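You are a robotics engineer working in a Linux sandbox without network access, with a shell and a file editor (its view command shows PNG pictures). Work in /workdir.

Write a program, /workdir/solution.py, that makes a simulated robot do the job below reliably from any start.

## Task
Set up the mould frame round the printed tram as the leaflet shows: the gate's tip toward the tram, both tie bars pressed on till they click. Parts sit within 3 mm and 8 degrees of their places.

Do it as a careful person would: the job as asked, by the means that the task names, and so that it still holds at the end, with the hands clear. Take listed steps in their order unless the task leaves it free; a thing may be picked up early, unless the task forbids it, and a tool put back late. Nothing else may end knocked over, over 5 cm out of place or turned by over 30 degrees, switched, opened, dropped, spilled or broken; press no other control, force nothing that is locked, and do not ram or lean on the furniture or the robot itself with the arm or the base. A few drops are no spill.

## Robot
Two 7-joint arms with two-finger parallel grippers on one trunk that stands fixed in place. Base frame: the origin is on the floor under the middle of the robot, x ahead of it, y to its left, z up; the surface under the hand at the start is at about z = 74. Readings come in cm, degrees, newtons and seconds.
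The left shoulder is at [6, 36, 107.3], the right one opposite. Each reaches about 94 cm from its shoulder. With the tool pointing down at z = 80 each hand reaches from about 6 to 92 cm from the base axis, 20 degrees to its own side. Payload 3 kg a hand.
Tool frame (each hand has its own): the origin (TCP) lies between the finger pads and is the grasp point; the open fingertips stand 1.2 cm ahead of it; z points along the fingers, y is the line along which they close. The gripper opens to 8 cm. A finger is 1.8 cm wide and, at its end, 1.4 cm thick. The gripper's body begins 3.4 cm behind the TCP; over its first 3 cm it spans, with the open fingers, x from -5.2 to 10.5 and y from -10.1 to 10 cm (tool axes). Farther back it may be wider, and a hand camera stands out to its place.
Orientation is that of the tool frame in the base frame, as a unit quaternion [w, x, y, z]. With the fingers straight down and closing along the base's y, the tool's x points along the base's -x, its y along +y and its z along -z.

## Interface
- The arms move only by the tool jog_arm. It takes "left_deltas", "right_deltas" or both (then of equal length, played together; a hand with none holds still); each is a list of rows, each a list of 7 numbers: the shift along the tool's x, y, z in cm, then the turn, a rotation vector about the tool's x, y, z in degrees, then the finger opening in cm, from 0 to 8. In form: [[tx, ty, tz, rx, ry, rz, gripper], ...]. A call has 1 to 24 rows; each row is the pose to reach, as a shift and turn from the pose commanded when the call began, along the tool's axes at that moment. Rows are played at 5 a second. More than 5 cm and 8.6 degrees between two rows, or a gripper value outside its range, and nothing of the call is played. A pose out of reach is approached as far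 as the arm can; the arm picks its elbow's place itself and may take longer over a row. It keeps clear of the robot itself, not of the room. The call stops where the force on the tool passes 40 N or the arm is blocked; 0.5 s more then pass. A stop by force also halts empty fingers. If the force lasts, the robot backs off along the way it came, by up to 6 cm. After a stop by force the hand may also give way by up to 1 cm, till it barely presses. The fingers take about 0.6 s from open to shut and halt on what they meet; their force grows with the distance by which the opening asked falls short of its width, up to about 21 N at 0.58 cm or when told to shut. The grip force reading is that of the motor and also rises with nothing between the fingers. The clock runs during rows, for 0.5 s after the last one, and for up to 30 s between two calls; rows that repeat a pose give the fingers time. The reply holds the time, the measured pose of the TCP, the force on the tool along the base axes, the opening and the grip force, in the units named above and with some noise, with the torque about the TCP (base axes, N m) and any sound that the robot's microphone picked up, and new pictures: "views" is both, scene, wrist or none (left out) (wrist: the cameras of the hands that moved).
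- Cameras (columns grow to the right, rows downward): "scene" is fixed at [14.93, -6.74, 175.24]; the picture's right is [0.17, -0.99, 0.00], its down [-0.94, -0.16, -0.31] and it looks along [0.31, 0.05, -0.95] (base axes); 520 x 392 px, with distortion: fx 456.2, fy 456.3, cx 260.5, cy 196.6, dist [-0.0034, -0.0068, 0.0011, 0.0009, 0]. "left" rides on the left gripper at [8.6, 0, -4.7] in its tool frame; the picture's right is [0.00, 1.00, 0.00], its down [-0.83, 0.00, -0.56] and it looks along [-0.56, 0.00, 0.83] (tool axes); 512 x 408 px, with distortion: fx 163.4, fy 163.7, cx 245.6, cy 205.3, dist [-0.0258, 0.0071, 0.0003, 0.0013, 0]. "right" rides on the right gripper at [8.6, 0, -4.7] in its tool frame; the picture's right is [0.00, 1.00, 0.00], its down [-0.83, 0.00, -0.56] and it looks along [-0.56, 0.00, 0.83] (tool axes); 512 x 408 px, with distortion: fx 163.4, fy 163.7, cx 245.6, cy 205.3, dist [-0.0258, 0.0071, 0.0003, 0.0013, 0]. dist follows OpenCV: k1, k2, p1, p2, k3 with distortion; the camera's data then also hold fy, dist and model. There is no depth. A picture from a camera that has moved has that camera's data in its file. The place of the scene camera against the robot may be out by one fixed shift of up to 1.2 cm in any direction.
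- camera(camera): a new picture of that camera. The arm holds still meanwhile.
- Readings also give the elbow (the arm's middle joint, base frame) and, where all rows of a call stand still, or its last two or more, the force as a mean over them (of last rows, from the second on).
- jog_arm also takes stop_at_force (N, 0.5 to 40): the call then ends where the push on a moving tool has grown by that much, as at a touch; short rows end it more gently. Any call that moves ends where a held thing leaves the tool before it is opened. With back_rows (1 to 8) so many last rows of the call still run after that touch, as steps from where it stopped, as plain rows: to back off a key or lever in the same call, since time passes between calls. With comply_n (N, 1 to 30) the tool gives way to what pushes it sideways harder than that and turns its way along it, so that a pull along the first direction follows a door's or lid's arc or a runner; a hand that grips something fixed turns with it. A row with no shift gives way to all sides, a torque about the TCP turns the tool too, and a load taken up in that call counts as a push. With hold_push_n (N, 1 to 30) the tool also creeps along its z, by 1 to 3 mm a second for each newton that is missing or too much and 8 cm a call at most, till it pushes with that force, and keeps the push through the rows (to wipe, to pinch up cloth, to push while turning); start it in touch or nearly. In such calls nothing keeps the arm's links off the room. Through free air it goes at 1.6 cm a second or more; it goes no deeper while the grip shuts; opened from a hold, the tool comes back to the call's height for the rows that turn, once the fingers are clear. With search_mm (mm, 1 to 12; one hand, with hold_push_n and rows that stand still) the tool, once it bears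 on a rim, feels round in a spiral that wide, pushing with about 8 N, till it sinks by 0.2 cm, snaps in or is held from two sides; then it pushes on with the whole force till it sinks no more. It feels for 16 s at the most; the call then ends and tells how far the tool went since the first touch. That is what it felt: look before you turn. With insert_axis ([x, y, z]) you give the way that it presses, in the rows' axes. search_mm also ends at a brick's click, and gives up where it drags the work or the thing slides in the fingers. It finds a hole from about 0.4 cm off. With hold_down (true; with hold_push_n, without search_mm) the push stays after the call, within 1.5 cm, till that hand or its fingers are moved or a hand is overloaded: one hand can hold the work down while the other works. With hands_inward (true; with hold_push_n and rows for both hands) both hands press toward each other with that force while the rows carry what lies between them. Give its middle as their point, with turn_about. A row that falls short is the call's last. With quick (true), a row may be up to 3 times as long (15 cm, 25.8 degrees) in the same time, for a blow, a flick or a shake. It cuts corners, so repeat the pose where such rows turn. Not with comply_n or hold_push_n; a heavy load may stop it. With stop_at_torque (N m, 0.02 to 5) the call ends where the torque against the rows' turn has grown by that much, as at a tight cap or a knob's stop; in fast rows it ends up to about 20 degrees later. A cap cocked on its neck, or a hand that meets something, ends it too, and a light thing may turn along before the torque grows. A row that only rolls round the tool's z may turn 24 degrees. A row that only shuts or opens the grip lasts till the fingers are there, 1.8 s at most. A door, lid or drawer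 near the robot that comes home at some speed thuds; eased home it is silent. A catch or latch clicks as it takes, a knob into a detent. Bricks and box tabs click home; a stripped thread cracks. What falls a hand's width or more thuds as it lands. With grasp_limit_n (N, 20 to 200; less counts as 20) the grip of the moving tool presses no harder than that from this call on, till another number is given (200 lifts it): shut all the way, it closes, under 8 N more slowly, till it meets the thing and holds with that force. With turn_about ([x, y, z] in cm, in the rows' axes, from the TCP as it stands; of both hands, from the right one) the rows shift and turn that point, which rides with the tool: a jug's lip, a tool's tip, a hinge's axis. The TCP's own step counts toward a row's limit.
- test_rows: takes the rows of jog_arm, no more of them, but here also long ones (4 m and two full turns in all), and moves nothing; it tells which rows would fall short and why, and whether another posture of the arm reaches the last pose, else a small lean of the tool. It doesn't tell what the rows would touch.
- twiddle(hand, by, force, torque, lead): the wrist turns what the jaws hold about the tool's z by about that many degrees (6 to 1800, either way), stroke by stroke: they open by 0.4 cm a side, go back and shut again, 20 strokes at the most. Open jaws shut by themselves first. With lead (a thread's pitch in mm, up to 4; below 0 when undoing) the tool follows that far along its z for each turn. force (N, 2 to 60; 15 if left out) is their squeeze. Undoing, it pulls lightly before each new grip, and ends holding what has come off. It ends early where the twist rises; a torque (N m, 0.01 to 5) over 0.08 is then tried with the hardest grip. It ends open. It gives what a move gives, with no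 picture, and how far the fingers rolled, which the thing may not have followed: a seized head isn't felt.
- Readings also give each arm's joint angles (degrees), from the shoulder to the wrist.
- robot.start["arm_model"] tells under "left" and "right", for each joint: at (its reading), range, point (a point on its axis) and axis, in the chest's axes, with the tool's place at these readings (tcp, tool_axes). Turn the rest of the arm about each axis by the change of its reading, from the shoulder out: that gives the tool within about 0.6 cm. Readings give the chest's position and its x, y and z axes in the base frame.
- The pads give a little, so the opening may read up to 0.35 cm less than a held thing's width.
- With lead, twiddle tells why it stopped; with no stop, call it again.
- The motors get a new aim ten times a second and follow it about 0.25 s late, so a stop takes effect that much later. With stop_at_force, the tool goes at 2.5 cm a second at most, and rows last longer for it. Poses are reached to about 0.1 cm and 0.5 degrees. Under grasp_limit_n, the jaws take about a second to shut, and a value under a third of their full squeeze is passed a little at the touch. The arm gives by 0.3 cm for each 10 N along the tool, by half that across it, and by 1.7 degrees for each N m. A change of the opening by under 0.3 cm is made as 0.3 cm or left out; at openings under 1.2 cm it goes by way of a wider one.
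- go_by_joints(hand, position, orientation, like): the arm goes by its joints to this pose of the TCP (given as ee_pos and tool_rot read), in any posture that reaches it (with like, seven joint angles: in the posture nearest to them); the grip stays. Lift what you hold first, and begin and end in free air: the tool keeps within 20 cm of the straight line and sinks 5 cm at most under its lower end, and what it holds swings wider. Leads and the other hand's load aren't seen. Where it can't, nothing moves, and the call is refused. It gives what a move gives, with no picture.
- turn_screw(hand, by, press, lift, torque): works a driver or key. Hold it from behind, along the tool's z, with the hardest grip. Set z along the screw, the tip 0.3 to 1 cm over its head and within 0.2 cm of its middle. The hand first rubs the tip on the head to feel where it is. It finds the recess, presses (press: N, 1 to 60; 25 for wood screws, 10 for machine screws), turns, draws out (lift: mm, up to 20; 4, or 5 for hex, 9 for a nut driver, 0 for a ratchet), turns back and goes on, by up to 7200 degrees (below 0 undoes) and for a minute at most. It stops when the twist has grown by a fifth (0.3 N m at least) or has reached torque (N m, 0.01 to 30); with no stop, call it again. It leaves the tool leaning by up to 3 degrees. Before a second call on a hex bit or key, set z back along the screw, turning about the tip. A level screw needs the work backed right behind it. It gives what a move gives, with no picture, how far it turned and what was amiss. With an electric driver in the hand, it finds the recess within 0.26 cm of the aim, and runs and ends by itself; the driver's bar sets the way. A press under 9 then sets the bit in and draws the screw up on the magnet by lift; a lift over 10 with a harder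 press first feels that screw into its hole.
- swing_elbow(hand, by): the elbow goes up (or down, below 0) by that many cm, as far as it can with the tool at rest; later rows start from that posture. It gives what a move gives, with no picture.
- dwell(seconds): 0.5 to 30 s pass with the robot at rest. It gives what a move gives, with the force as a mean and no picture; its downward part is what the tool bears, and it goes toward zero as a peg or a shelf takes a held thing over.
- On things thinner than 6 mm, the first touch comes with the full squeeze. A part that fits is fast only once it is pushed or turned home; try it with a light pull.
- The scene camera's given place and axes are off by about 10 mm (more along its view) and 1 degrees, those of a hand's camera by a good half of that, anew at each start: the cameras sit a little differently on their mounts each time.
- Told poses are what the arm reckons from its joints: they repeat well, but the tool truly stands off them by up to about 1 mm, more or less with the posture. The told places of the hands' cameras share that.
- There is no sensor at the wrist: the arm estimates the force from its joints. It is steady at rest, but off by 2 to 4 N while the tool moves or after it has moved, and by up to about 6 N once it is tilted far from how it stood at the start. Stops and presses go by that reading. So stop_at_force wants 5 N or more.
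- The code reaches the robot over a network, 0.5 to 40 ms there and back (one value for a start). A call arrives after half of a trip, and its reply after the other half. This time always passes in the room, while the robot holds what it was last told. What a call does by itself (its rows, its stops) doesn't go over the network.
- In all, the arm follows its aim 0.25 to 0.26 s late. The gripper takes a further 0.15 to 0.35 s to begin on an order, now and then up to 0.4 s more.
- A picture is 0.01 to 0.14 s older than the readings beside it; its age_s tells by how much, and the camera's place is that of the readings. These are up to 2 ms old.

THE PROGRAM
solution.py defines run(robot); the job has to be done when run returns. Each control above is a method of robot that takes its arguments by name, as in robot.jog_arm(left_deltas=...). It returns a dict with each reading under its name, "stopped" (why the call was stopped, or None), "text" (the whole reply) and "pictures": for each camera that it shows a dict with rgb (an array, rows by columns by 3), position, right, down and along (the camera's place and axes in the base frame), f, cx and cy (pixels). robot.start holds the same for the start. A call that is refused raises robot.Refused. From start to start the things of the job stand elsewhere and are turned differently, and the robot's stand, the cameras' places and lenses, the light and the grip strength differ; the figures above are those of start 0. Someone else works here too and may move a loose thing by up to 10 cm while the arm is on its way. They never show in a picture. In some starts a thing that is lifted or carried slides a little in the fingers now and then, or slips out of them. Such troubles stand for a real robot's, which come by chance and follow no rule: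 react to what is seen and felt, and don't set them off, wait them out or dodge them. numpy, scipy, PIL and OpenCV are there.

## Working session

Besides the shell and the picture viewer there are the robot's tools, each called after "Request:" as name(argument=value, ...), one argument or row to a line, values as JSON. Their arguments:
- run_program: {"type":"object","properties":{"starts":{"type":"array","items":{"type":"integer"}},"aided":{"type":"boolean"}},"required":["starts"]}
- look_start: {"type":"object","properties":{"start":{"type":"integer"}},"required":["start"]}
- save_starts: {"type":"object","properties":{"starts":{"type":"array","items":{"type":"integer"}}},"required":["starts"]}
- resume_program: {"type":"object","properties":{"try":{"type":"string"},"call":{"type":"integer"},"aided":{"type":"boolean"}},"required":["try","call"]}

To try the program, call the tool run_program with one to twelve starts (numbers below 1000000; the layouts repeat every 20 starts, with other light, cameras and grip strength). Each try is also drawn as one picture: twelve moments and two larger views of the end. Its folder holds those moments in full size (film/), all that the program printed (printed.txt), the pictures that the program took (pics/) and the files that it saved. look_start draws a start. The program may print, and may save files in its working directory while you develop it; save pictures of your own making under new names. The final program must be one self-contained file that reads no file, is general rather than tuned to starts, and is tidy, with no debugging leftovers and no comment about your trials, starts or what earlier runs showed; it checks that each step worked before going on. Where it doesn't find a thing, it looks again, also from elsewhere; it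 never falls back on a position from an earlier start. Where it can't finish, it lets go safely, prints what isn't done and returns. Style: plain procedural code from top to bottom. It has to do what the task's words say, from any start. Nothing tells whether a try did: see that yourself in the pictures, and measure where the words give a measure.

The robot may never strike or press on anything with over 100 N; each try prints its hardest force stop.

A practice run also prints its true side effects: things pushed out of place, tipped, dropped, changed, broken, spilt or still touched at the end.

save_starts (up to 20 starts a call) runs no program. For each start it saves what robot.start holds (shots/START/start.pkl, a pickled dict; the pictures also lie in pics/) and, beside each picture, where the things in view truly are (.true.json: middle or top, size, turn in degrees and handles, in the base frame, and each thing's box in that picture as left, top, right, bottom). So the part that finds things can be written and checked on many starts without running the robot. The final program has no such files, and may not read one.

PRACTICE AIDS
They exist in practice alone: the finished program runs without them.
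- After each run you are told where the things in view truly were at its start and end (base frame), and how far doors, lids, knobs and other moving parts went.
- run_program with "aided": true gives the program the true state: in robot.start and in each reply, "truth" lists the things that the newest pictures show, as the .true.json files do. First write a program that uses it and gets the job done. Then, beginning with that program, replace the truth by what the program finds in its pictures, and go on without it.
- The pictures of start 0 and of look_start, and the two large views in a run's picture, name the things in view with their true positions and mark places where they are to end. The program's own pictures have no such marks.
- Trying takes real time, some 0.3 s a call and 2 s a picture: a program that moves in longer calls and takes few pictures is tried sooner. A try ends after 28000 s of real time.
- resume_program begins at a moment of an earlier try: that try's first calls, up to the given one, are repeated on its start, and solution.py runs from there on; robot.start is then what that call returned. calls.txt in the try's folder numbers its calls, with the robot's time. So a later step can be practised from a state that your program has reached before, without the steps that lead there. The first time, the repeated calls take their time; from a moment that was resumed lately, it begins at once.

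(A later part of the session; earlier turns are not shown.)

```bash
cd /workdir; grep -n "fell short" runs/038_start230/log.txt | head -3; n=$(grep -n "fell short" runs/038_start230/log.txt | head -1 | cut -d: -f1); sed -n "$((n-45)),$((n+6))p" runs/038_start230/log.txt | cut -c1-330
```

```text
766:#544 fill<fill PRINT short wall: the arm fell short of its aim
771:#547 fill<fill PRINT short wall: the arm fell short of its aim
776:#550 fill<fill PRINT short wall: the arm fell short of its aim
#510 move<travel jog l  (48.44 5.25 84.00|-133.6 t0.1) miss [ 0.02 -0.    0.  ] F [ 1.4  0.8 -1.3] w7.99  
#511 locate<look_again FIND_LYING L4 v137+4 short wall (49.70 6.72 74.98) rest1 tilt 89 s0.78 TRUE [49.6, 6.7, 74.9] tilt 90 4s
#513 move<travel jog l  (44.25 9.13 83.97|-23.7 t0.3) miss [ 0.04 -0.02 -0.03] F [ 0.1  0.4 -1.3] w7.99  
#514 move<travel jog l  (44.19 9.11 79.03|-23.5 t0.3) miss [-0.02 -0.04  0.03] F [ 0.6  0.  -0.6] w7.99  
#516 move<travel jog l  (44.11 9.10 83.94|-23.7 t0.1) miss [-0.1  -0.04 -0.06] F [ 1.5  0.5 -2. ] w7.99  
#517 move<travel jog l  (48.82 0.77 84.03|81.2 t0.3) miss [ 0.04 -0.02  0.03] F [ 0.1 -0.2 -1.3] w7.99  
#518 move<travel jog l  (48.77 0.81 81.93|81.1 t0.2) miss [-0.01  0.02 -0.07] F [ 0.8  0.6 -2.3] w7.99  
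#520 move<travel jog l  (48.81 0.77 85.05|81.2 t0.2) miss [ 0.03 -0.03  0.05] F [ 1.5  0.3 -2.3] w7.99  
#521 move<travel jog l  (54.38 2.91 85.02|141.1 t0.3) miss [ 0.01 -0.05  0.02] F [ 0.7  0.5 -0.9] w7.99  
#523 move<travel jog l  (53.81 11.01 83.99|-133.9 t0.2) miss [-0.04 -0.04 -0.01] F [ 2.  -0.7 -0.7] w7.99  
#524 move<travel jog l  (53.84 11.05 79.00|-133.9 t0.1) miss [-0.01 -0.    0.  ] F [ 2.2  0.  -0.9] w7.99  
#525 right_way_up<locate fit229 short wall v141 (47.13 6.76 74.95|89.4 t89.4) d [-0.01  0.02 -0.01  0.15 -0.1   0.07] s0.97
#525 right_way_up<locate fit230 short wall v142 (47.14 6.74 74.98|89.6 t89.5) d [-0.01 -0.    0.02 -0.   -0.    0.21] s0.96
#525 right_way_up<locate fit231 short wall v143 (47.12 6.75 75.00|89.5 t89.5) d [-0.03  0.    0.04  0.07 -0.01  0.09] s0.88
#525 right_way_up<locate fit232 short wall v144 (47.16 6.73 74.98|89.5 t89.7) d [ 0.01 -0.02  0.03  0.07  0.17  0.07] s0.86
#525 right_way_up<locate fit233 short wall v137 (47.16 6.75 74.95|89.3 t89.3) d [ 0.01  0.01 -0.01  0.03 -0.24 -0.01] s0.81
#525 right_way_up<locate fit234 short wall v138 (47.12 6.76 74.96|89.5 t89.4) d [-0.03  0.02  0.   -0.18 -0.07  0.19] s0.93
#525 right_way_up<locate fit235 short wall v139 (47.17 6.73 74.94|89.4 t89.5) d [ 0.02 -0.02 -0.02 -0.03  0.05 -0.02] s0.80
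#525 right_way_up<locate fit236 short wall v140 (47.16 6.75 74.95|89.3 t89.5) d [ 0.01  0.01 -0.01  0.04  0.05 -0.06] s0.80
#525 locate<look_again RIGHT_WAY_UP  up [ 1.   -0.01  0.01] from 8 views 
#525 fill<fill CHOOSE short wall (47.15 6.74 74.96|89.4 t89.5) left cost 4.4 grip (1.98 1.25 2.55|10.0 t90.0) open 6.5 TURN 0 lean -6 
#525 fill<fill UNTANGLE l [ 55.  31. -25. 127.  29.  27.  54.] 
#526 move<travel jog l  (53.89 11.06 97.99|-133.9 t0.1) miss [ 0.04  0.01 -0.01] F [ 1.6  0.  -2.4] w7.99  
#527 move<travel jog l  (31.92 59.98 110.04|179.9 t0.2) miss [-0.08 -0.02  0.04] F [ 1.1 -0.3 -1.4] w7.99  
#528 move<travel jog r  (45.99 -27.91 109.98|179.9 t0.2) miss [-0.01  0.09 -0.02] F [-1.   0.   0.1] w7.97  
#529 fill<fill UNTANGLE r [ 10. -26.   1. 141.   0.  65.  11.] 
#530 move<travel jog r  (32.02 -60.02 110.05|-179.9 t0.2) miss [ 0.02 -0.02  0.05] F [ 0.   2.2 -0.2] w7.97  
#531 move<travel jog l  (49.54 11.72 87.94|91.2 t0.4) miss [-0.04 -0.   -0.06] F [ 1.5  1.  -1.1] w7.99  
#533 move<travel jog l  (49.57 8.94 86.01|89.5 t5.7) miss [-0.08 -0.02  0.01] F [ 0.6 -0.5 -1.8] w6.50  
#534 move<travel jog l  (49.68 8.99 82.64|89.6 t5.7) miss [ 0.03  0.03 -0.01] F [ 1.1 -0.4 -1.3] w6.50  
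#535 refit<come_down fit237 short wall v146 (47.15 6.83 75.00|89.1 t89.5) d [ 0.    0.09  0.04 -0.28 -0.03 -0.3 ] s0.87
#535 refit<come_down fit238 short wall v146 (47.15 6.81 75.00|89.1 t89.5) d [ 0.   -0.02 -0.   -0.17  0.08 -0.01] s0.89
#535 come_down<grip REFIT short wall 0.89 
#536 move<come_down jog l  (49.66 9.06 82.65|89.0 t6.4) miss [-0.01  0.04 -0.02] F [ 0.3  0.  -1.6] w6.50  
#537 creep<lower jog l stop_a=8 (49.72 9.01 75.68|89.0 t6.4) miss [-0.01 -0.01  0.01] F [ 2.  -1.   0.6] w6.50  
#538 refit<grip fit239 short wall v147 (47.13 6.78 74.97|89.2 t89.8) d [-0.02 -0.03 -0.03  0.1   0.22  0.03] s0.89
#538 refit<grip fit240 short wall v147 (47.13 6.77 74.96|89.1 t89.9) d [ 0.   -0.01 -0.   -0.02  0.14 -0.08] s0.90
#538 grip<pick REFIT short wall 0.90 
#539 set_opening<grip jog l  (49.72 9.01 75.68|89.0 t6.4) miss [-0.01 -0.01  0.01] F [ 1.9 -1.1  0.7] w4.99  
#540 creep<pick jog l stop_a=18 (49.71 9.00 78.61|89.1 t6.4) miss [ 0.01 -0.02 -0.06] F [ 0.6 -0.7 -0.4] w4.99  
#540 set_down<fill OPEN_SPOT (42.79 -24.27 74.20|120.0 t90.0) 
#541 move<travel jog l  (49.67 9.01 85.95|89.1 t6.4) miss [-0.03 -0.01 -0.05] F [ 2.  -0.5 -0.8] w4.99  
#542 move<travel jog l  (46.34 -9.13 86.02|107.7 t3.5) miss [ 2.33 12.15  0.02] F [ 1.7  1.4 -0.8] w4.99  ['left hand out of reach, approached as far as the arm can: row 5 (row 5: joint 1 at its end (1 is at the shoulder); short by 0.9 cm and 1.0 degrees)']
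#543 move<travel jog l  (46.35 -9.12 86.03|107.5 t3.4) miss [ 2.34 12.16  0.03] F [ 1.7  1.4 -0.9] w4.99  ['left hand out of reach, approached as far as the arm can: row 1 (row 1: joint 1 at its end (1 is at the shoulder); short by 3.1 cm and 3.0 degrees)']
#544 move<travel jog l  (46.34 -9.12 86.03|107.5 t3.4) miss [ 2.33 12.16  0.03] F [ 1.7  1.5 -0.9] w4.99  ['left hand out of reach, approached as far as the arm can: row 1 (row 1: joint 1 at its end (1 is at the shoulder); short by 3.1 cm and 4.0 degrees)']
#544 fill<fill PRINT short wall: the arm fell short of its aim
#544 set_down<fill OPEN_SPOT (42.79 -24.27 74.20|120.0 t90.0) 
#545 move<travel jog l  (46.34 -9.12 86.03|107.5 t3.4) miss [ 2.33 12.16  2.03] F [ 1.7  1.5 -0.9] w4.99  ['left hand out of reach, approached as far as the arm can: row 1 (row 1: joint 1 at its end (1 is at the shoulder); short by 3.1 cm and 4.0 degrees)']
#546 move<travel jog l  (46.34 -9.12 86.03|107.5 t3.4) miss [ 2.33 12.16  2.03] F [ 1.6  1.4 -1. ] w4.99  ['left hand out of reach, approached as far as the arm can: row 1 (row 1: joint 1 at its end (1 is at the shoulder); short by 3.1 cm and 4.0 degrees)']
#547 move<travel jog l  (46.34 -9.12 86.03|107.5 t3.4) miss [ 2.33 12.16  2.03] F [ 1.6  1.4 -0.7] w4.99  ['left hand out of reach, approached as far as the arm can: row 1 (row 1: joint 1 at its end (1 is at the shoulder); short by 3.1 cm and 4.0 degrees)']
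#547 fill<fill PRINT short wall: the arm fell short of its aim
#547 set_down<fill OPEN_SPOT (42.79 -24.27 74.20|120.0 t90.0) 
```

```bash
cd /workdir; cat src/k_pick.py src/y_run.py
```

```text
# ---------------------------------------------------------------- handling a loose part

def come_down(part, hand, tool, opening):
    """Brings the fingers down beside a part, checking on the way that it lies as was thought.
    Tool is the pose to reach, in the part's axes. Returns the pictures taken on the way."""
    job.focus = centre(part)[:2]
    views = [side_view(hand, part)] if "wall" in part.kind else []
    travel(hand, raised(resting(part) @ tool, 7), opening)
    before, views = part.pose, views + [take_view(hand)]
    score = refit(part, views)
    if "wall" not in part.kind and rest_of(part.pose) == 0:
        for rival in find(part.kind, views, besides(part), job.focus, 4, 1):
            if rival.score > score + 0.1:
                part.pose = rival.pose
                raise Setback("it lies otherwise than it seemed to")
    check(score > FAINT and apart(before, part.pose) < 0.8, "it is not where it was seen")
    goal = resting(part) @ tool
    move(hand, raised(goal, 7))
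    lower(hand, goal)
    if heights_of(part).max() < 0.8:  # a thin part is taken right at the table
        creep(hand, shift(z=-0.5) @ goal, 5, 0.15)
        jog(hand, [shift(z=0.04) @ job.aim[hand]] * 2)
    return views


def grip(plan):
    """Shuts the fingers on a part, and notes how it then sits in the hand."""
    part, hand = plan.part, plan.hand
    views = come_down(part, hand, plan.grip, plan.opening) + [take_view(hand)]
    before = part.pose
    check(refit(part, views) > FAINT and apart(before, part.pose) < 0.4, "it is not between the fingers")
    width = set_opening(hand, 0)
    if not plan.width - 0.3 < width < plan.span + 0.2:
        set_opening(hand, plan.opening)
        raise Setback("the fingers did not shut on it")
    if width > plan.span + 0.02 and "wall" not in part.kind:  # it may be on its side, and is to be looked at again
        plan.goal = None
    if width > 0.6 * plan.width + 0.4 * plan.span:
        plan.hold = plan.grip
    offset = to_row(inverse(tool_pose(hand)) @ (part.pose if plan.goal is not None else resting(part)) @ plan.grip)
    plan.in_hand = from_row(offset * [1, 0, 1, 0, 1, 0]) @ inverse(plan.hold)


def release(opening):
    hand, job.load = job.load.hand, None
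    set_opening(hand, opening)
    move(hand, raised(tool_pose(hand), 7), 2.0)


def pick(plan):
    """Grips a part and lifts it, unless it is stuck."""
    grip(plan)
    job.things, job.load, job.taken = besides(plan.part), plan, plan.part
    if creep(plan.hand, raised(job.aim[plan.hand], 3), 18) > 0.5:
        release(plan.opening)
        raise Setback("it is stuck")


def hand_over(load):
    """Holds a wall that was picked up flat upright in the air, where the other hand takes it by its top.
    Returns the new load."""
    giver, taker, others = load.hand, other_hand(load.hand), job.things
    holder, plan = plan_takeover(load)
    wall, level = plan.part, shift(*holder.pose[:3, 3]) @ turn("z", heading(giver, holder.pose)[0]) @ DOWN
    travel(giver, level, 0, level[2, 3] - TABLE)
    move(giver, holder.pose)
    view = take_view(giver)
    wall.pose, _ = fit(wall, [view], [], (0.1, 0.05, 0.1, 0.3, 4, 0.3), (10, 8, 6, 4, 3, 2), view.tool)
    job.things = [*others, holder]
    try:
        far_side = -90 * np.sign(load.grip[1, 2])
        views = [side_view(taker, wall, far_side + way * np.array([30, 55, 80])) for way in (-1, 1)]
        check(refit(wall, views, 5) > FAINT, "the other hand does not see it")
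        plan = plan_grasp(wall, load.place, make_room(others), 20, holder)
        check(plan, "the other hand cannot take it over")
        grip(plan)
    except job.setbacks:
        travel(taker, parking(taker), 8.0, 24)
        move(giver, level)
        raise
    finally:
        job.things = others
    job.load = plan
    set_opening(giver, 6.6)
    move(giver, job.aim[giver] @ shift(z=-10), 2.0)
    travel(giver, parking(giver), 8.0, 24)
    return plan


def push(plan):
    """Slides a part with the closed fingers."""
    part, hand = plan.part, plan.hand
    come_down(part, hand, inverse(resting(part)) @ plan.start, 0)
    job.things, job.focus, job.taken = besides(part), job.focus + plan.slide[:2] / 2, part
    short = creep(hand, shift(*plan.slide) @ job.aim[hand], 12)
    creep(hand, shift(*-0.5 * unit(plan.slide)) @ raised(job.aim[hand], 0.5))
    check(short < 1, "it does not slide")


def set_down():
    """Sets the held part down in the open, or a wall back where it stood unless it was in the way there."""
    load, part = job.load, job.load.part
    if "wall" in part.kind and part.pose[2, 2] > 0.999 and heights_of(part).min() < 1 and not load.in_the_way:
        spot = after = part.pose
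    else:
        spot, after = open_spot(load, make_room(job.things))
    tool = spot @ inverse(load.in_hand)
    travel(load.hand, shift(z=2.5) @ tool, 0, 6)
    creep(load.hand, shift(z=-0.3) @ tool, 6)
    job.left = make_thing(part.kind, after)
    job.focus = centre(job.left)[:2]
    release(load.opening)


# ---------------------------------------------------------------- putting a part in its place

ENTRY = {  # the height over its place at which a part can first meet the frame
    "bed": STUD - PLATE, "cone": 0.6, "tram": 0.5, "gate": 0.5,
    "long wall": STUD - PLATE, "short wall": STUD - PLATE, "tie bar": STUD - POST,
}


def seen_place(view, kind, place, others):
    """Where a view shows a place to be: by the base, and for the parts that go on the bed, by the bed."""
    base = make_thing("base", job.base[view.hand])
    base.pose, _ = fit(base, [view], others[1:], (0.15, 0.15, 0.1, 0.2, 0.2, 0.3), (4, 3, 2, 1.5))
    if kind not in ("cone", "tram", "gate"):
        return upright(base.pose @ place)
    bed = make_thing("bed", base.pose @ PLACES["bed"][0])
    rest = [base] + [thing for thing in others[1:] if thing.kind != "bed"]
    bed.pose, _ = fit(bed, [view], rest, (0.1, 0.1, 0.05, 0.1, 0.1, 0.3), (3, 2, 1.5))
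    return upright(bed.pose @ inverse(PLACES["bed"][0]) @ place)


def seen_in_hand(view, load):
    """Where a view shows the held part to be, which may have slid down between the fingers."""
    def judged(drop, spread):
        trial = make_thing(load.part.kind, shift(z=-drop) @ expected)
        trial.pose, support = fit(trial, [view], job.things, spread, (4, 3, 2, 1.5), view.tool)
        return trial.pose, support * np.sqrt(max(colour_match(trial, [view], job.things), 0))

    expected = view.tool @ load.in_hand
    best, merit = judged(0, (0.04, 0.05, 0.05, 0.2, 0.3, 0.4))
    merit = max(merit + 0.05, 0.4)
    for drop in (0.25, 0.5, 0.75) if "wall" not in load.part.kind else ():
        pose, score = judged(drop, (0.005, 0.05, 0.3, 0.2, 0.1, 0.4))
        if score > merit and expected[2, 3] - pose[2, 3] > 0.1:
            best, merit = pose, score
    return best


def line_up(load, place):
    """Brings the held part to just over its place, by sight. Returns the tool's pose for the part in its place."""
    hand, kind = load.hand, load.part.kind
    target = job.base[hand] @ place
    travel(hand, shift(z=max(ENTRY[kind] + 2, 5)) @ target @ inverse(load.in_hand), 0, 10)
    for _ in range(2):
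        view = take_view(hand)
        held = make_thing(kind, seen_in_hand(view, load))
        load.in_hand = inverse(view.tool) @ held.pose
        goal = seen_place(view, kind, place, job.things + [held]) @ inverse(load.in_hand)
        move(hand, shift(z=job.aim[hand][2, 3] - goal[2, 3]) @ goal)
        creep(hand, shift(z=ENTRY[kind] + 0.5) @ goal)
    return goal


def seat(load, goal):
    """Lowers the held part till it bears on something, feeling for its place where it catches early."""
    hand, wall = load.hand, "wall" in load.part.kind
    home = 1.2 if wall else 0.3  # a wall's slide in the fingers does not show
    if wall and creep(hand, shift(z=POST - PLATE - 0.2) @ goal) < 0.4:
        for along in (0.15, -0.15, 0):
            jog(hand, [shift(z=POST - PLATE - 0.2) @ goal @ shift(along)] * 2)
    if creep(hand, shift(z=-0.15) @ goal, stride=0.3) > home + 0.15:
        bear_down(hand, 10, [job.aim[hand]] * 5, search_mm=2.5, insert_axis=(-goal[2, :3]).tolist())
    elif not job.reply["stopped"]:
        creep(hand, shift(z=-1.3) @ goal, 6, 0.15)
    height = tool_pose(hand)[2, 3] - goal[2, 3]
    if not -1 < height < home:
        creep(hand, shift(z=ENTRY[load.part.kind] + 0.5) @ goal)
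        raise Setback("it does not go in")


def press_home(hand, part):
    """Presses on the middle of a tie bar with the closed fingertips. Returns whether it clicked."""
    top = part.pose @ shift(z=SHAPES[part.kind].high[2] + 1.2)
    tool = min((top @ turn("z", angle) @ DOWN for angle in (0, 180)),
               key=lambda pose: posture_cost(hand, pose) + 0.01 * gap(pose, job.aim[hand])[1])
    job.opening[hand] = 0
    move(hand, shift(z=3) @ tool)
    creep(hand, shift(z=-0.2) @ tool)
    for force in (25, 30):
        if not job.clicked:
            bear_down(hand, force, [job.aim[hand]] * 12)
    move(hand, shift(z=7) @ tool, 2.0)
    return job.clicked


def in_place(part, view):
    """Whether a view shows a part sitting in its place."""
    others = besides(part)
    part.pose = seen_place(view, part.kind, part.place, others + [part])
    pose, support = fit(part, [view], others, (0.2, 0.2, 0.1, 2, 2, 2 * (part.kind != "cone")), (4, 3, 2, 1.5))
    distance, angle = gap(part.pose, pose)
    return support > 0.55 and distance < 0.3 and angle < 6


def put_in(load):
    """Puts the held part in its place, lets go and checks that it sits there."""
    hand, part = load.hand, load.part
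    place = inverse(job.things[0].pose) @ load.goal
    goal = line_up(load, place)
    job.focus, job.clicked = goal[:2, 3], False
    seat(load, goal)
    part.pose = goal @ load.in_hand
    release(release_opening(load))
    part.place = place
    job.things.append(part)
    if part.kind == "tie bar":
        seated = job.clicked or press_home(hand, part)
    else:
        seated = "wall" not in part.kind and in_place(part, take_view(hand)) or any(
            in_place(part, side_view(hand, part, angles)) for angles in ((90, 60, 120, -90), (-90, -60, -120, 45)))
    if not seated:
        job.things = besides(part)
        raise Setback("it does not sit in its place")


# ---------------------------------------------------------------- the job

def on_frame(part):
    points = apply(inverse(job.things[0].pose) @ part.pose, SHAPES[part.kind].skin)
    return (abs(points[:, :2]) < (8.2, 4.1)).all(1).any()


def choose(kind, place):
    """The cheapest plan for a loose part of a kind: a grasp or, where that is awkward, a push or, failing both,
    a grasp of what is in the way. A part that has fallen on the frame comes first."""
    best, parts = None, [part for part in loose(kind) if on_frame(part)] or loose(kind)
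    for planner in (plan_grasp, plan_push):
        for part in parts:
            best = planner(part, place, make_room(besides(part)), best.cost if best else 20) or best
        if best and best.cost < 7:
            break
    return best or plan_clearing(parts)


def fill(kind, place):
    """Gets a part of a kind into a place, looking again after each setback. Returns whether it is there."""
    everywhere = job.things[0].pose[:2, 3] + np.array([(-4, 22), (14, 14), (-8, 0), (14, -14), (-4, -22)])
    for attempt in range(14):
        plan = None
        try:
            if job.load:
                set_down()
            if attempt:
                look_again(np.array([job.focus]))
            if missing(kind) > 0 or attempt == 7:
                look_again(everywhere)
            check(loose(kind), "it is not to be seen")
            job.focus = loose(kind)[0].pose[:2, 3]
            plan = choose(kind, place)
            check(plan, "there is no room for the hand beside it")
            for hand in SIDE:
                untangle(hand)
            if hasattr(plan, "slide"):
                push(plan)
                continue
            pick(plan)
            load = hand_over(plan) if "wall" in kind and plan.goal is None and plan.direct else plan
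            if load.goal is not None:
                put_in(load)
                return True
        except job.setbacks as setback:
            print(f"{kind}: {setback}")
            job.failed += [plan.start] if plan else []
    return False


def withdraw():
    """Sets down whatever is held and takes both hands clear."""
    for _ in range(3):
        try:
            if job.load:
                set_down()
            for hand in sorted(SIDE, key=lambda hand: gap(job.aim[hand], parking(hand))[0]):
                travel(hand, parking(hand), 8.0, 24)
            return
        except job.setbacks as setback:
            print(f"withdrawing: {setback}")


def run(robot):
    job.robot, job.reply = robot, robot.start
    job.setbacks = Setback, robot.Refused, QhullError, ValueError, cv2.error  # the last three: geometry with no answer
    job.aim = {hand: tool_pose(hand) for hand in SIDE}
    job.opening = {hand: 8.0 for hand in SIDE}
    job.mount = {hand: np.eye(4) for hand in SIDE}
    job.base, job.things, job.failed, job.clicked = {}, [], [], False
    job.surroundings, job.load, job.taken, job.left = np.zeros(MAP_SIZE, np.float32), None, None, None
    steps = [(kind, place) for kind, places in PLACES.items() for place in places]
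    for nearer in (0, 5, -4):
        try:
            survey(nearer)
            break
        except job.setbacks as setback:
            print(f"survey: {setback}")
    if job.things:
        job.focus = job.things[0].pose[:2, 3]
        while steps and fill(*steps[0]):
            steps.pop(0)
    withdraw()
    print("Not done: " + ", ".join(kind for kind, _ in steps) if steps else "The mould frame is set up.")
```

```bash
cd /workdir; cat src/h_plan.py
```

```text
# ---------------------------------------------------------------- choosing a grasp

GRIPS = {  # heights of the grasp point over the part's foot, its offsets along the part, the turns that look alike
    "bed": ((1.45, 1.9, 2.3), (0, 1.5, 3, 4.5), (0,)),
    "cone": ((1.35, 1.55, 1.75), (0, 0.4, 0.7), range(0, 360, 15)),
    "tram": ((1.9, 2.2, 2.55), (0, 0.8, 1.6), (0, 180)),
    "gate": ((1.9, 2.2, 2.55), (0,), (0,)),
    "long wall": ((4.55, 5.0), (0, 1, 2), (0, 180)),
    "short wall": ((4.55, 5.0), (0, 0.6, 1), (0, 180)),
    "tie bar": ((1.35, 1.6, 1.9), (0, 1, 2, 3.1), (0, 180)),
}
EDGE_GRIPS = {  # for a flat wall: the tool's leans, and how far from the wall's end the fingertips are, best first
    "long wall": ((20, -20, 30, 10, -10, 40), (1.9, 0.8)),
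    "short wall": ((45, 50, 40), (0.6,)),
}
DETOUR_COST = 2.5


def skewed_span(width, lean, skew):
    """How far apart the fingers must be to pass a part that lies askew between them."""
    return (width + (1.8 + 0.03 * abs(lean)) * abs(np.sin(np.radians(skew)))) / np.cos(np.radians(skew))


@functools.cache
def grasp_options(kind):
    """The ways to hold a part, cheapest first. Grip is the tool's pose on the part as the fingers come down,
    hold once they are shut: a part that is taken askew turns between them, and must be set down again."""
    heights, offsets, alike = GRIPS[kind]
    skews = (0,) if kind == "cone" or "wall" in kind else (0, 15, -15, 30, -30) + (45, -45) * (kind == "tie bar")
    options = []
    for yaw in sorted({0, 180, *alike, *((90, 270) if kind in ("tram", "gate") else ())}):
        crosswise = kind != "cone" and yaw % 180 > 0
        width = np.ptp(apply(turn("z", -yaw), SHAPES[kind].corners)[:, 1])
        along = {0} if crosswise else {*offsets, *(-x for x in offsets)}
        levels = heights[:1] if crosswise and kind == "gate" else heights  # higher up, a finger rides up its tip
        for offset, height, lean, skew in itertools.product(along, levels, (0, 10, -10, 20, -20, 30, 40), skews):
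            spot = shift(-0.98 * (kind == "gate" and crosswise)) @ turn("z", yaw) @ shift(offset, 0, height)
            hold, grip = (spot @ turn("z", angle) @ turn("y", lean) @ DOWN for angle in (0, skew))
            span = skewed_span(width, lean, skew)
            for spare in (1.4, 0.8):
                cost = (2 * abs(offset) / max(*offsets, 0.1) + 2 * (height - heights[0]) + 0.07 * abs(lean)
                        + 0.6 * (spare < 1) + 1.5 * crosswise + 0.04 * abs(skew))
                if span + spare <= 8 and not (skew and crosswise):
                    options.append(SimpleNamespace(cost=cost, grip=grip, hold=hold, width=width, span=span,
                                                   opening=max(span + spare, 1.3), laid=np.eye(4), after=np.eye(4),
                                                   direct=not skew and not (kind == "gate" and crosswise)))
    return sorted(options, key=lambda option: option.cost)


def turns_left(kind, pose):
    """How many quarter turns in the hand it takes to set a part upright. A long one cannot be held by its ends."""
    rest = rest_of(pose)
    return 0 if rest == 0 else 2 if rest == 3 or rest < 3 and SHAPES[kind].radius > 4 else 1


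def hand_depths(lean):
    """How far the fingers and the rest of the hand reach below the grasp point when the tool leans."""
    return [-apply(turn("y", lean) @ DOWN, skin)[:, 2].min() for skin in (FINGER_SKIN, BODY_SKIN)]


def grasp_points(corners, face, lean, pitch):
    """Good grasp points, with their costs, on a part that is taken at a lean and set down pitched about the y axis.
    Corners and face (the smaller of the two that the pads meet) are about the part's centre."""
    cell, tool = 0.05, turn("y", lean) @ DOWN
    reach = np.linalg.norm(corners[:, ::2], axis=1).max() + 1.5
    steps = np.arange(-reach, reach, cell)
    local = np.stack(np.meshgrid(steps, [0], steps, indexing="ij"), -1)[:, 0]
    touched = np.zeros(local.shape[:2], np.float32)
    outline = (apply(inverse(tool), face)[:, ::-2] + reach) / cell
    cv2.fillConvexPoly(touched, cv2.convexHull((outline * 16).astype(np.int32)), cell ** 2, cv2.LINE_8, 4)
    area = cv2.boxFilter(touched, -1, (38, 36), anchor=(14, 18), normalize=False, borderType=cv2.BORDER_CONSTANT)
    points = apply(tool, local)
    cost = (1 + 0.1 * np.linalg.norm(points, axis=-1)) / np.sqrt(np.maximum(area, 1e-4))
    cost[(area < 0.07) | (local[..., 2] > apply(inverse(tool), corners)[:, 2].min() + 3)] = np.inf
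    for angle in (0, pitch):
        fingers, body = hand_depths(lean + angle)
        height = apply(turn("y", angle), points)[..., 2] - apply(turn("y", angle), corners)[:, 2].min()
        cost[(height < fingers + 0.11) | (height < body + 0.35)] = np.inf
    chosen = []
    while len(chosen) < 6 and cost.min() < np.inf:
        best = np.unravel_index(cost.argmin(), cost.shape)
        chosen.append((cost[best], points[best]))
        cost[np.linalg.norm(points - points[best], axis=-1) < 0.15 * reach] = np.inf
    return chosen


def edge_options(kind, rest):
    """The ways to hold a flat wall by its top and foot so that it can be handed over: the hand takes it
    near one end and leans outward, which leaves the middle of the top free for the other hand.
    Each suits the one hand that has its camera toward the robot when it holds the wall upright."""
    leans, insets = EDGE_GRIPS[kind]
    for lean, inset, yaw, depth, spare in itertools.product(leans, insets, (0, 180), (0.6, 0.3, -0.11), (1.4, 0.8)):
        lying = turn("z", yaw) @ RESTS[rest] @ shift(*-SHAPES[kind].middle)
        tool = turn("y", lean) @ DOWN
        tips = apply(tool, FINGER_SKIN)
        x, _, z = tips[tips[:, 2].argmin()]
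        grip = inverse(lying) @ shift(np.sign(lean) * (SHAPES[kind].high[0] - inset) - x, 0, -0.2 - depth - z) @ tool
        cost = 0.15 * leans.index(lean) + 0.4 * insets.index(inset) + 0.5 * (0.6 - depth) + 0.6 * (spare < 1)
        yield SimpleNamespace(cost=cost, grip=grip, hold=grip, width=WALL, span=WALL, opening=WALL + spare,
                              laid=shift(z=0.2 + max(depth, 0)) @ lying, after=lying, direct=True,
                              hands=["right" if grip[2, 1] > 0 else "left"])


@functools.cache
def turn_options(kind, rest):
    """The ways to hold a part that is not upright, cheapest first. Laid is its pose as it is set down again:
    turned nearer to upright (a squat part drops the last degrees by itself) or, failing that, as it lay."""
    shape, wall, options = SHAPES[kind], "wall" in kind, []
    if wall and rest > 2:  # a wall on its end or its top is pushed over instead
        return options
    for yaw in (0, 90, 180, 270):
        lying = turn("z", yaw) @ RESTS[rest] @ shift(*-shape.middle)
        corners = apply(lying, shape.corners)
        width = np.ptp(corners[:, 1])
        face = min((corners[side * corners[:, 1] > width / 2 - 0.03] for side in (1, -1)),
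                   key=lambda face: np.ptp(face[:, ::2], axis=0).prod())
        for pitch in (0, 90, -90, 80, -80, 70, -70) if width < 7 else ():
            after, short = turn("y", 90 * np.sign(pitch)) @ lying, -abs(pitch) % 90
            points = apply(after, shape.corners) - apply(after, shape.skin.mean(0))
            foot = points[points[:, 2] < points[:, 2].min() + 0.1]
            tipping = np.degrees(np.arctan2(np.ptp(foot[:, 0]), np.ptp(points[:, 2])))
            stands = (foot[:, :2].min(0) < 0).all() and (foot[:, :2].max(0) > 0).all() and short < 0.6 * tipping
            if pitch and (wall or not stands or turns_left(kind, after) >= turns_left(kind, lying)):
                continue
            laid = shift(z=-apply(turn("y", pitch), corners)[:, 2].min()) @ turn("y", pitch) @ lying
            skews = (0,) if pitch or wall or width > 5 else (0, 20, -20, 40, -40)
            for lean in range(max(-50, -50 - pitch), min(81, 81 - pitch), 10):
                points = grasp_points(corners, face, lean, pitch)
                for (cost, point), skew, spare in itertools.product(points, skews, (1.4, 0.8)):
                    pivot = shift(point[0] if np.ptp(face[:, 0]) > 3 else face[:, 0].mean())
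                    hold, grip = (inverse(lying) @ pivot @ turn("z", angle) @ inverse(pivot) @ shift(*point)
                                  @ turn("y", lean) @ DOWN for angle in (0, skew))
                    span = min(skewed_span(width, lean, skew), 2 * abs(apply(inverse(grip), shape.corners)[:, 1]).max())
                    cost += 0.06 * short + 3e-4 * (lean ** 2 + (lean + pitch) ** 2)
                    cost += 0.04 * abs(skew) + 0.6 * (spare < 1)
                    options.append(SimpleNamespace(cost=cost, grip=grip, hold=hold, width=0.8 * width, span=span,
                                                   opening=span + spare, laid=laid, after=after, pitch=pitch,
                                                   direct=False, hands=SIDE))
    least = min(option.cost for option in options if option.pitch or wall)
    for option in options:
        option.cost += (0 if option.pitch else 3.5 if wall else 5) - least
    options += edge_options(kind, rest) if wall else []
    return sorted(options, key=lambda option: option.cost)


def reach_cost(hand, tool):
    """How awkward a pose of the tool is for an arm, the more so where it has failed before."""
    failures = sum(apart(tool, pose) < 1.2 and gap(tool, pose)[1] < 13 for pose in job.failed)
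    return posture_cost(hand, tool) + 3 * failures


def release_opening(option):
    return max(option.width + 0.7, 1.3)


def sight_cost(kind, pose, grip):
    """How much of a part the base would hide from the camera of the hand that holds it."""
    eye = apply(pose @ grip, np.array([8.6, 0, -4.7]))
    return 1.5 * hidden(apply(shift(z=0.7) @ pose, SHAPES[kind].corners[::3]), eye, job.things[:1]).mean()


def best_goal(kind, hand, option, goals, room, limit):
    """The cheapest of the goals at which a part held so can be set down, with its cost."""
    best = limit, None
    for cost, goal in sorted(((posture_cost(hand, goal @ option.grip), goal) for goal in goals), key=lambda c: c[0]):
        if cost < best[0]:
            cost += 0.2 * crowding(room, goal @ option.grip, release_opening(option))
        if cost < best[0]:
            cost += sight_cost(kind, goal, option.grip)
        if cost < best[0]:
            best = cost, goal
    return best


def make_plan(option, **details):
    return SimpleNamespace(**{**vars(option), "in_the_way": False, **details})


def plan_turn(part, place, room, limit):
    """The best hand and grasp for a part that is not upright, if one costs less than the limit."""
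    best, pose = None, grounded(part)
    for option in turn_options(part.kind, rest_of(pose)):
        if option.cost >= limit:
            break
        tool = pose @ option.grip
        cost, hand = min((option.cost + reach_cost(hand, tool), hand) for hand in option.hands)
        if cost < limit and (cost := cost + crowding(room, tool, option.opening)) < limit:
            limit = cost
            best = make_plan(option, cost=cost, part=part, place=place, hand=hand, start=tool, goal=None)
    return best


def plan_grasp(part, place, room, limit, holder=None):
    """The best hand and grasp for a part, which may be in a holder's hand, if one costs less than the limit.
    Its goal is None where the part must first be set down in the open or, if it is a wall, handed over."""
    if rest_of(part.pose):
        return plan_turn(part, place, room, limit)
    goals = [job.things[0].pose @ place @ turn("z", angle) for angle in GRIPS[part.kind][2]]
    hands, room_at_part = ([other_hand(holder.hand)], make_room([holder])) if holder else (SIDE, room)
    detour = np.inf if "wall" in part.kind else DETOUR_COST
    best, pose = None, grounded(part)
    for option in grasp_options(part.kind):
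        least = option.cost + (0 if option.direct else detour)
        if least >= limit:
            continue
        tool = pose @ option.grip
        extra = crowding(room_at_part, tool, option.opening)
        if least + extra >= limit:
            continue
        costs = {hand: reach_cost(hand, tool) for hand in hands}
        if least + extra + min(costs.values()) >= limit:
            continue
        extra += sight_cost(part.kind, part.pose, option.grip)
        if not option.direct:
            extra += 10 * np.mean(room[0][cells_under(make_thing(part.kind, tool @ inverse(option.hold)))] > 0)
        for hand in hands:
            cost = option.cost + costs[hand] + extra
            if cost < limit:
                onward, goal = best_goal(part.kind, hand, option, goals * option.direct, room,
                                         min(detour, limit - cost + 0.01))
                if cost + onward < limit:
                    limit = cost + onward
                    best = make_plan(option, cost=limit, part=part, place=place, hand=hand, start=tool, goal=goal)
    return best


def plan_takeover(load):
    """Where to hold a wall upright in the air: the hand that holds it, as an obstacle, and the other hand's grasp."""
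    tool, room, best = inverse(load.in_hand), make_room(job.things), (20, None, None)
    for y, swing in itertools.product((0, -8, 8), (0, 15, -15)):
        yaw = -120 * SIDE[load.hand] + swing - bearing(tool[:3, 2])
        wall = make_thing(load.part.kind, shift(42, y, TABLE + 20) @ turn("z", yaw))
        holder = SimpleNamespace(**vars(make_thing("hand", wall.pose @ tool)), hand=load.hand)
        cost = 0.03 * abs(swing) + 0.1 * abs(y) + 3 * crowding(room, shift(z=-2) @ holder.pose, 8)
        plan = plan_grasp(wall, load.place, room, best[0] - cost, holder)
        best = (cost + plan.cost, holder, plan) if plan else best
    check(best[2], "the other hand cannot take it over")
    return best[1:]


def on_table(point):
    """Whether a point lies on the mat or close by it."""
    return any(job.mat[map_cells(point + offset)] for offset in rect(-2.5, 2.5, -2.5, 2.5, 0))


def free_steps(part, place, room):
    """Straight slides that bring a part to where it lies on the table and can be grasped, best first."""
    outline, free = apply(part.pose, SHAPES[part.kind].skin), []
    rest = (1 if part.pose[2, 1] > 0 else 2) if "wall" in part.kind else None  # a wall falls flat when it is pushed
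    fallen = make_thing(part.kind, levelled(part, rest=rest))
    fallen.pose = shift(z=-heights_of(fallen).min()) @ fallen.pose
    for way in lathe(0, 0, (1, 0)):
        least = np.inf
        for distance in np.arange(0, 22.1, 0.5):
            touching = np.count_nonzero(room[0][map_cells(outline + way * distance)] > outline[:, 2] - TABLE + 0.25)
            least = min(least, touching)
            if touching > 1.3 * least or not on_table(centre(part) + way * distance):
                break
            free += [way * distance] * (distance in (1, 2, 3.5, 5, 7, 9.5, 12, 15, 18, 22))
    steps, bound = [], 14
    for step in sorted(free, key=np.linalg.norm):
        moved = make_thing(part.kind, shift(*step) @ fallen.pose)
        cost = 0.25 * np.linalg.norm(step) + 0.06 * gap(part.pose, moved.pose)[1]
        if not room[-2][cells_under(moved)].any() and (plan := plan_grasp(moved, place, room, min(bound - cost, 6))):
            steps.append((cost + plan.cost, step))
            bound = min(bound, cost + plan.cost + 5)
    return sorted(steps, key=lambda step: step[0])


def closed_fingers(yaw, lean, height):
    """The pose of the tool with the tips of its closed fingers at a height over the table."""
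    tool = turn("z", yaw) @ turn("y", lean) @ DOWN
    return shift(z=TABLE + height - apply(tool, FINGER_SKIN)[:, 2].min()) @ tool


def pushing_poses(part, way):
    """Poses of the closed fingers at the side of a part, from which they push it along a way, with their costs."""
    skin, middle = apply(part.pose, SHAPES[part.kind].skin), centre(part)
    if part.kind == "gate" and rest_of(part.pose) == 0:
        skin, middle = skin[abs(SHAPES["gate"].skin[:, 0]) < 0.9], part.pose[:3, 3]
    faces = ConvexHull(skin[:, :2] - middle[:2]).equations
    face = faces[np.argmax(faces[:, :2] @ way[:2] / faces[:, 2])]
    inward, across, slant = np.r_[-face[:2], 0], np.array([face[1], -face[0], 0]), -face[:2] @ way[:2]
    if slant <= 0.8:
        return
    contact = middle + way * face[2] / slant
    distances = np.hypot(*(skin - contact)[:, :2].T)
    low, top = np.percentile(skin[distances < distances.min() + 0.5, 2] - TABLE, (0, 100))
    heights = [max(low, 0) + min(0.4, 0.3 * (top - low))] + [top - 0.25] * int(1 < top - low < 2.5)
    for lean, yaw, height in itertools.product((0, 8, -8, 15, -15, 30, 45), range(0, 360, 15), heights):
        tool = closed_fingers(bearing(inward) + yaw, lean, height)
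        tips = apply(tool, FINGER_SKIN)
        tips = tips[tips[:, 2] < TABLE + top + 0.1]
        leading = tips[tips @ inward > (tips @ inward).max() - 0.04]
        point, leeway = leading.mean(0), max(np.ptp(leading @ across) / 2 - 0.25, 0)
        cost = 8 * (1 - slant) + 0.05 * abs(lean) + 0.5 * (yaw % 90 > 0) + 3 * max(point[2] - TABLE - low - 0.8, 0)
        wide = leeway + 0.15 * min(np.ptp(skin @ across), 6)
        for aside in sorted({0, leeway, -leeway, wide, -wide}):
            start = shift(*(contact - point - 0.35 * inward + aside * across)[:2]) @ tool
            yield cost + abs(aside) + 3 * (abs(aside) == wide), start


def plan_push(part, place, room, limit):
    """The best way to slide a part with the closed fingers to where it can be grasped."""
    @functools.cache
    def starts(way):
        return [(cost, start) for cost, start in pushing_poses(part, np.array(way))
                if crowding(room, start, 0) < np.inf and crowding(beside_part, start, 0) < np.inf]

    best, beside_part = SimpleNamespace(cost=limit, hand=None), make_room([part])
    for step_cost, step in free_steps(part, place, room):
        slide = step + 0.35 * unit(step)
        for cost, start in starts(tuple(unit(step).round(6))) if step_cost < best.cost else ():
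            posture, hand = min((max(reach_cost(hand, start), posture_cost(hand, shift(*slide) @ start)), hand)
                                for hand in SIDE)
            cost, tight = cost + step_cost + posture, 0
            for share in (1, 0, 0.5, 0.25, 0.75, 0.1, 0.4, 0.6, 0.9):
                if cost + tight < best.cost:
                    tight = max(tight, crowding(room, shift(*slide * share) @ start, 0))
            if cost + tight < best.cost:
                best = SimpleNamespace(cost=cost + tight, part=part, hand=hand, start=start, slide=slide)
    return best if best.hand else None


def plan_clearing(parts):
    """A grasp that takes away the loose neighbour nearest to some parts that cannot be got at."""
    def distance(thing):
        return outline.query(apply(thing.pose, SHAPES[thing.kind].skin)[:, :2])[0].min()

    outline = KDTree(np.vstack([apply(part.pose, SHAPES[part.kind].skin)[:, :2] for part in parts]))
    for thing in sorted((thing for kind in PLACES for thing in loose(kind)), key=distance):
        if distance(thing) < 8 and not any(thing is part for part in parts):
            plan = plan_grasp(thing, PLACES[thing.kind][-1], make_room(besides(thing)), 12)
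            if plan:
                return make_plan(plan, goal=None, direct=False, in_the_way=True)
    return None


def open_spot(load, room):
    """A pose on the bare mat to which a held part can be taken, and from which it can be taken further;
    failing that, the pose it was taken from. Returns it with the pose in which the part then comes to rest."""
    free = cv2.distanceTransform((job.mat & (room[1] == 0)).astype(np.uint8), cv2.DIST_L2, 5)[::20, ::20] * CELL
    kind, spots = load.part.kind, []
    sunk = apply(load.after, SHAPES[kind].corners)[:, 2].min()
    for cell, yaw in itertools.product(np.argsort(-free, axis=None)[:60], range(0, 360, 30)):
        spot = shift(*MAP_CORNER + np.array(np.unravel_index(cell, free.shape)) * 20 * CELL, TABLE) @ turn("z", yaw)
        spots.append((posture_cost(load.hand, spot @ load.laid @ load.hold) - 0.2 * free.flat[cell], spot))
    best = 40 if heights_of(load.part).min() < POST else np.inf, load.part.pose, load.part.pose
    for cost, spot in sorted(spots, key=lambda option: option[0]):
        pose, after = spot @ load.laid, spot @ shift(z=-sunk) @ load.after
        if cost < best[0] and not room[-1][cells_under(make_thing(kind, pose))].any():
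            cost += crowding(room, shift(z=0.2) @ pose @ load.hold, load.opening)
            if cost < best[0]:
                plan = plan_grasp(make_thing(kind, after), load.place, room, min(best[0] - cost, DETOUR_COST))
                best = min(best, (cost + (plan.cost if plan else 8), pose, after), key=lambda option: option[0])
    check(best[0] < np.inf, "there is no room to set it down")
    return best[1:]


PLACES = {  # where the parts go, in the frame's axes
    "bed": [shift(0, 0, PLATE)],
    "cone": [shift(u, v, PLATE + BED) for u, v in BED_STUDS],
    "tram": [shift(TRAM_POCKET, 0, PLATE + POCKET)],
    "gate": [shift(GATE_POCKET, 0, PLATE + POCKET)],
    "long wall": [shift(0, side * LONG_SLOT, PLATE) for side in (1, -1)],
    "short wall": [shift(side * SHORT_SLOT, 0, PLATE) @ turn("z", 90) for side in (1, -1)],
    "tie bar": [shift(side * SHORT_SLOT, 0, POST) @ turn("z", 90) for side in (1, -1)],
}
```

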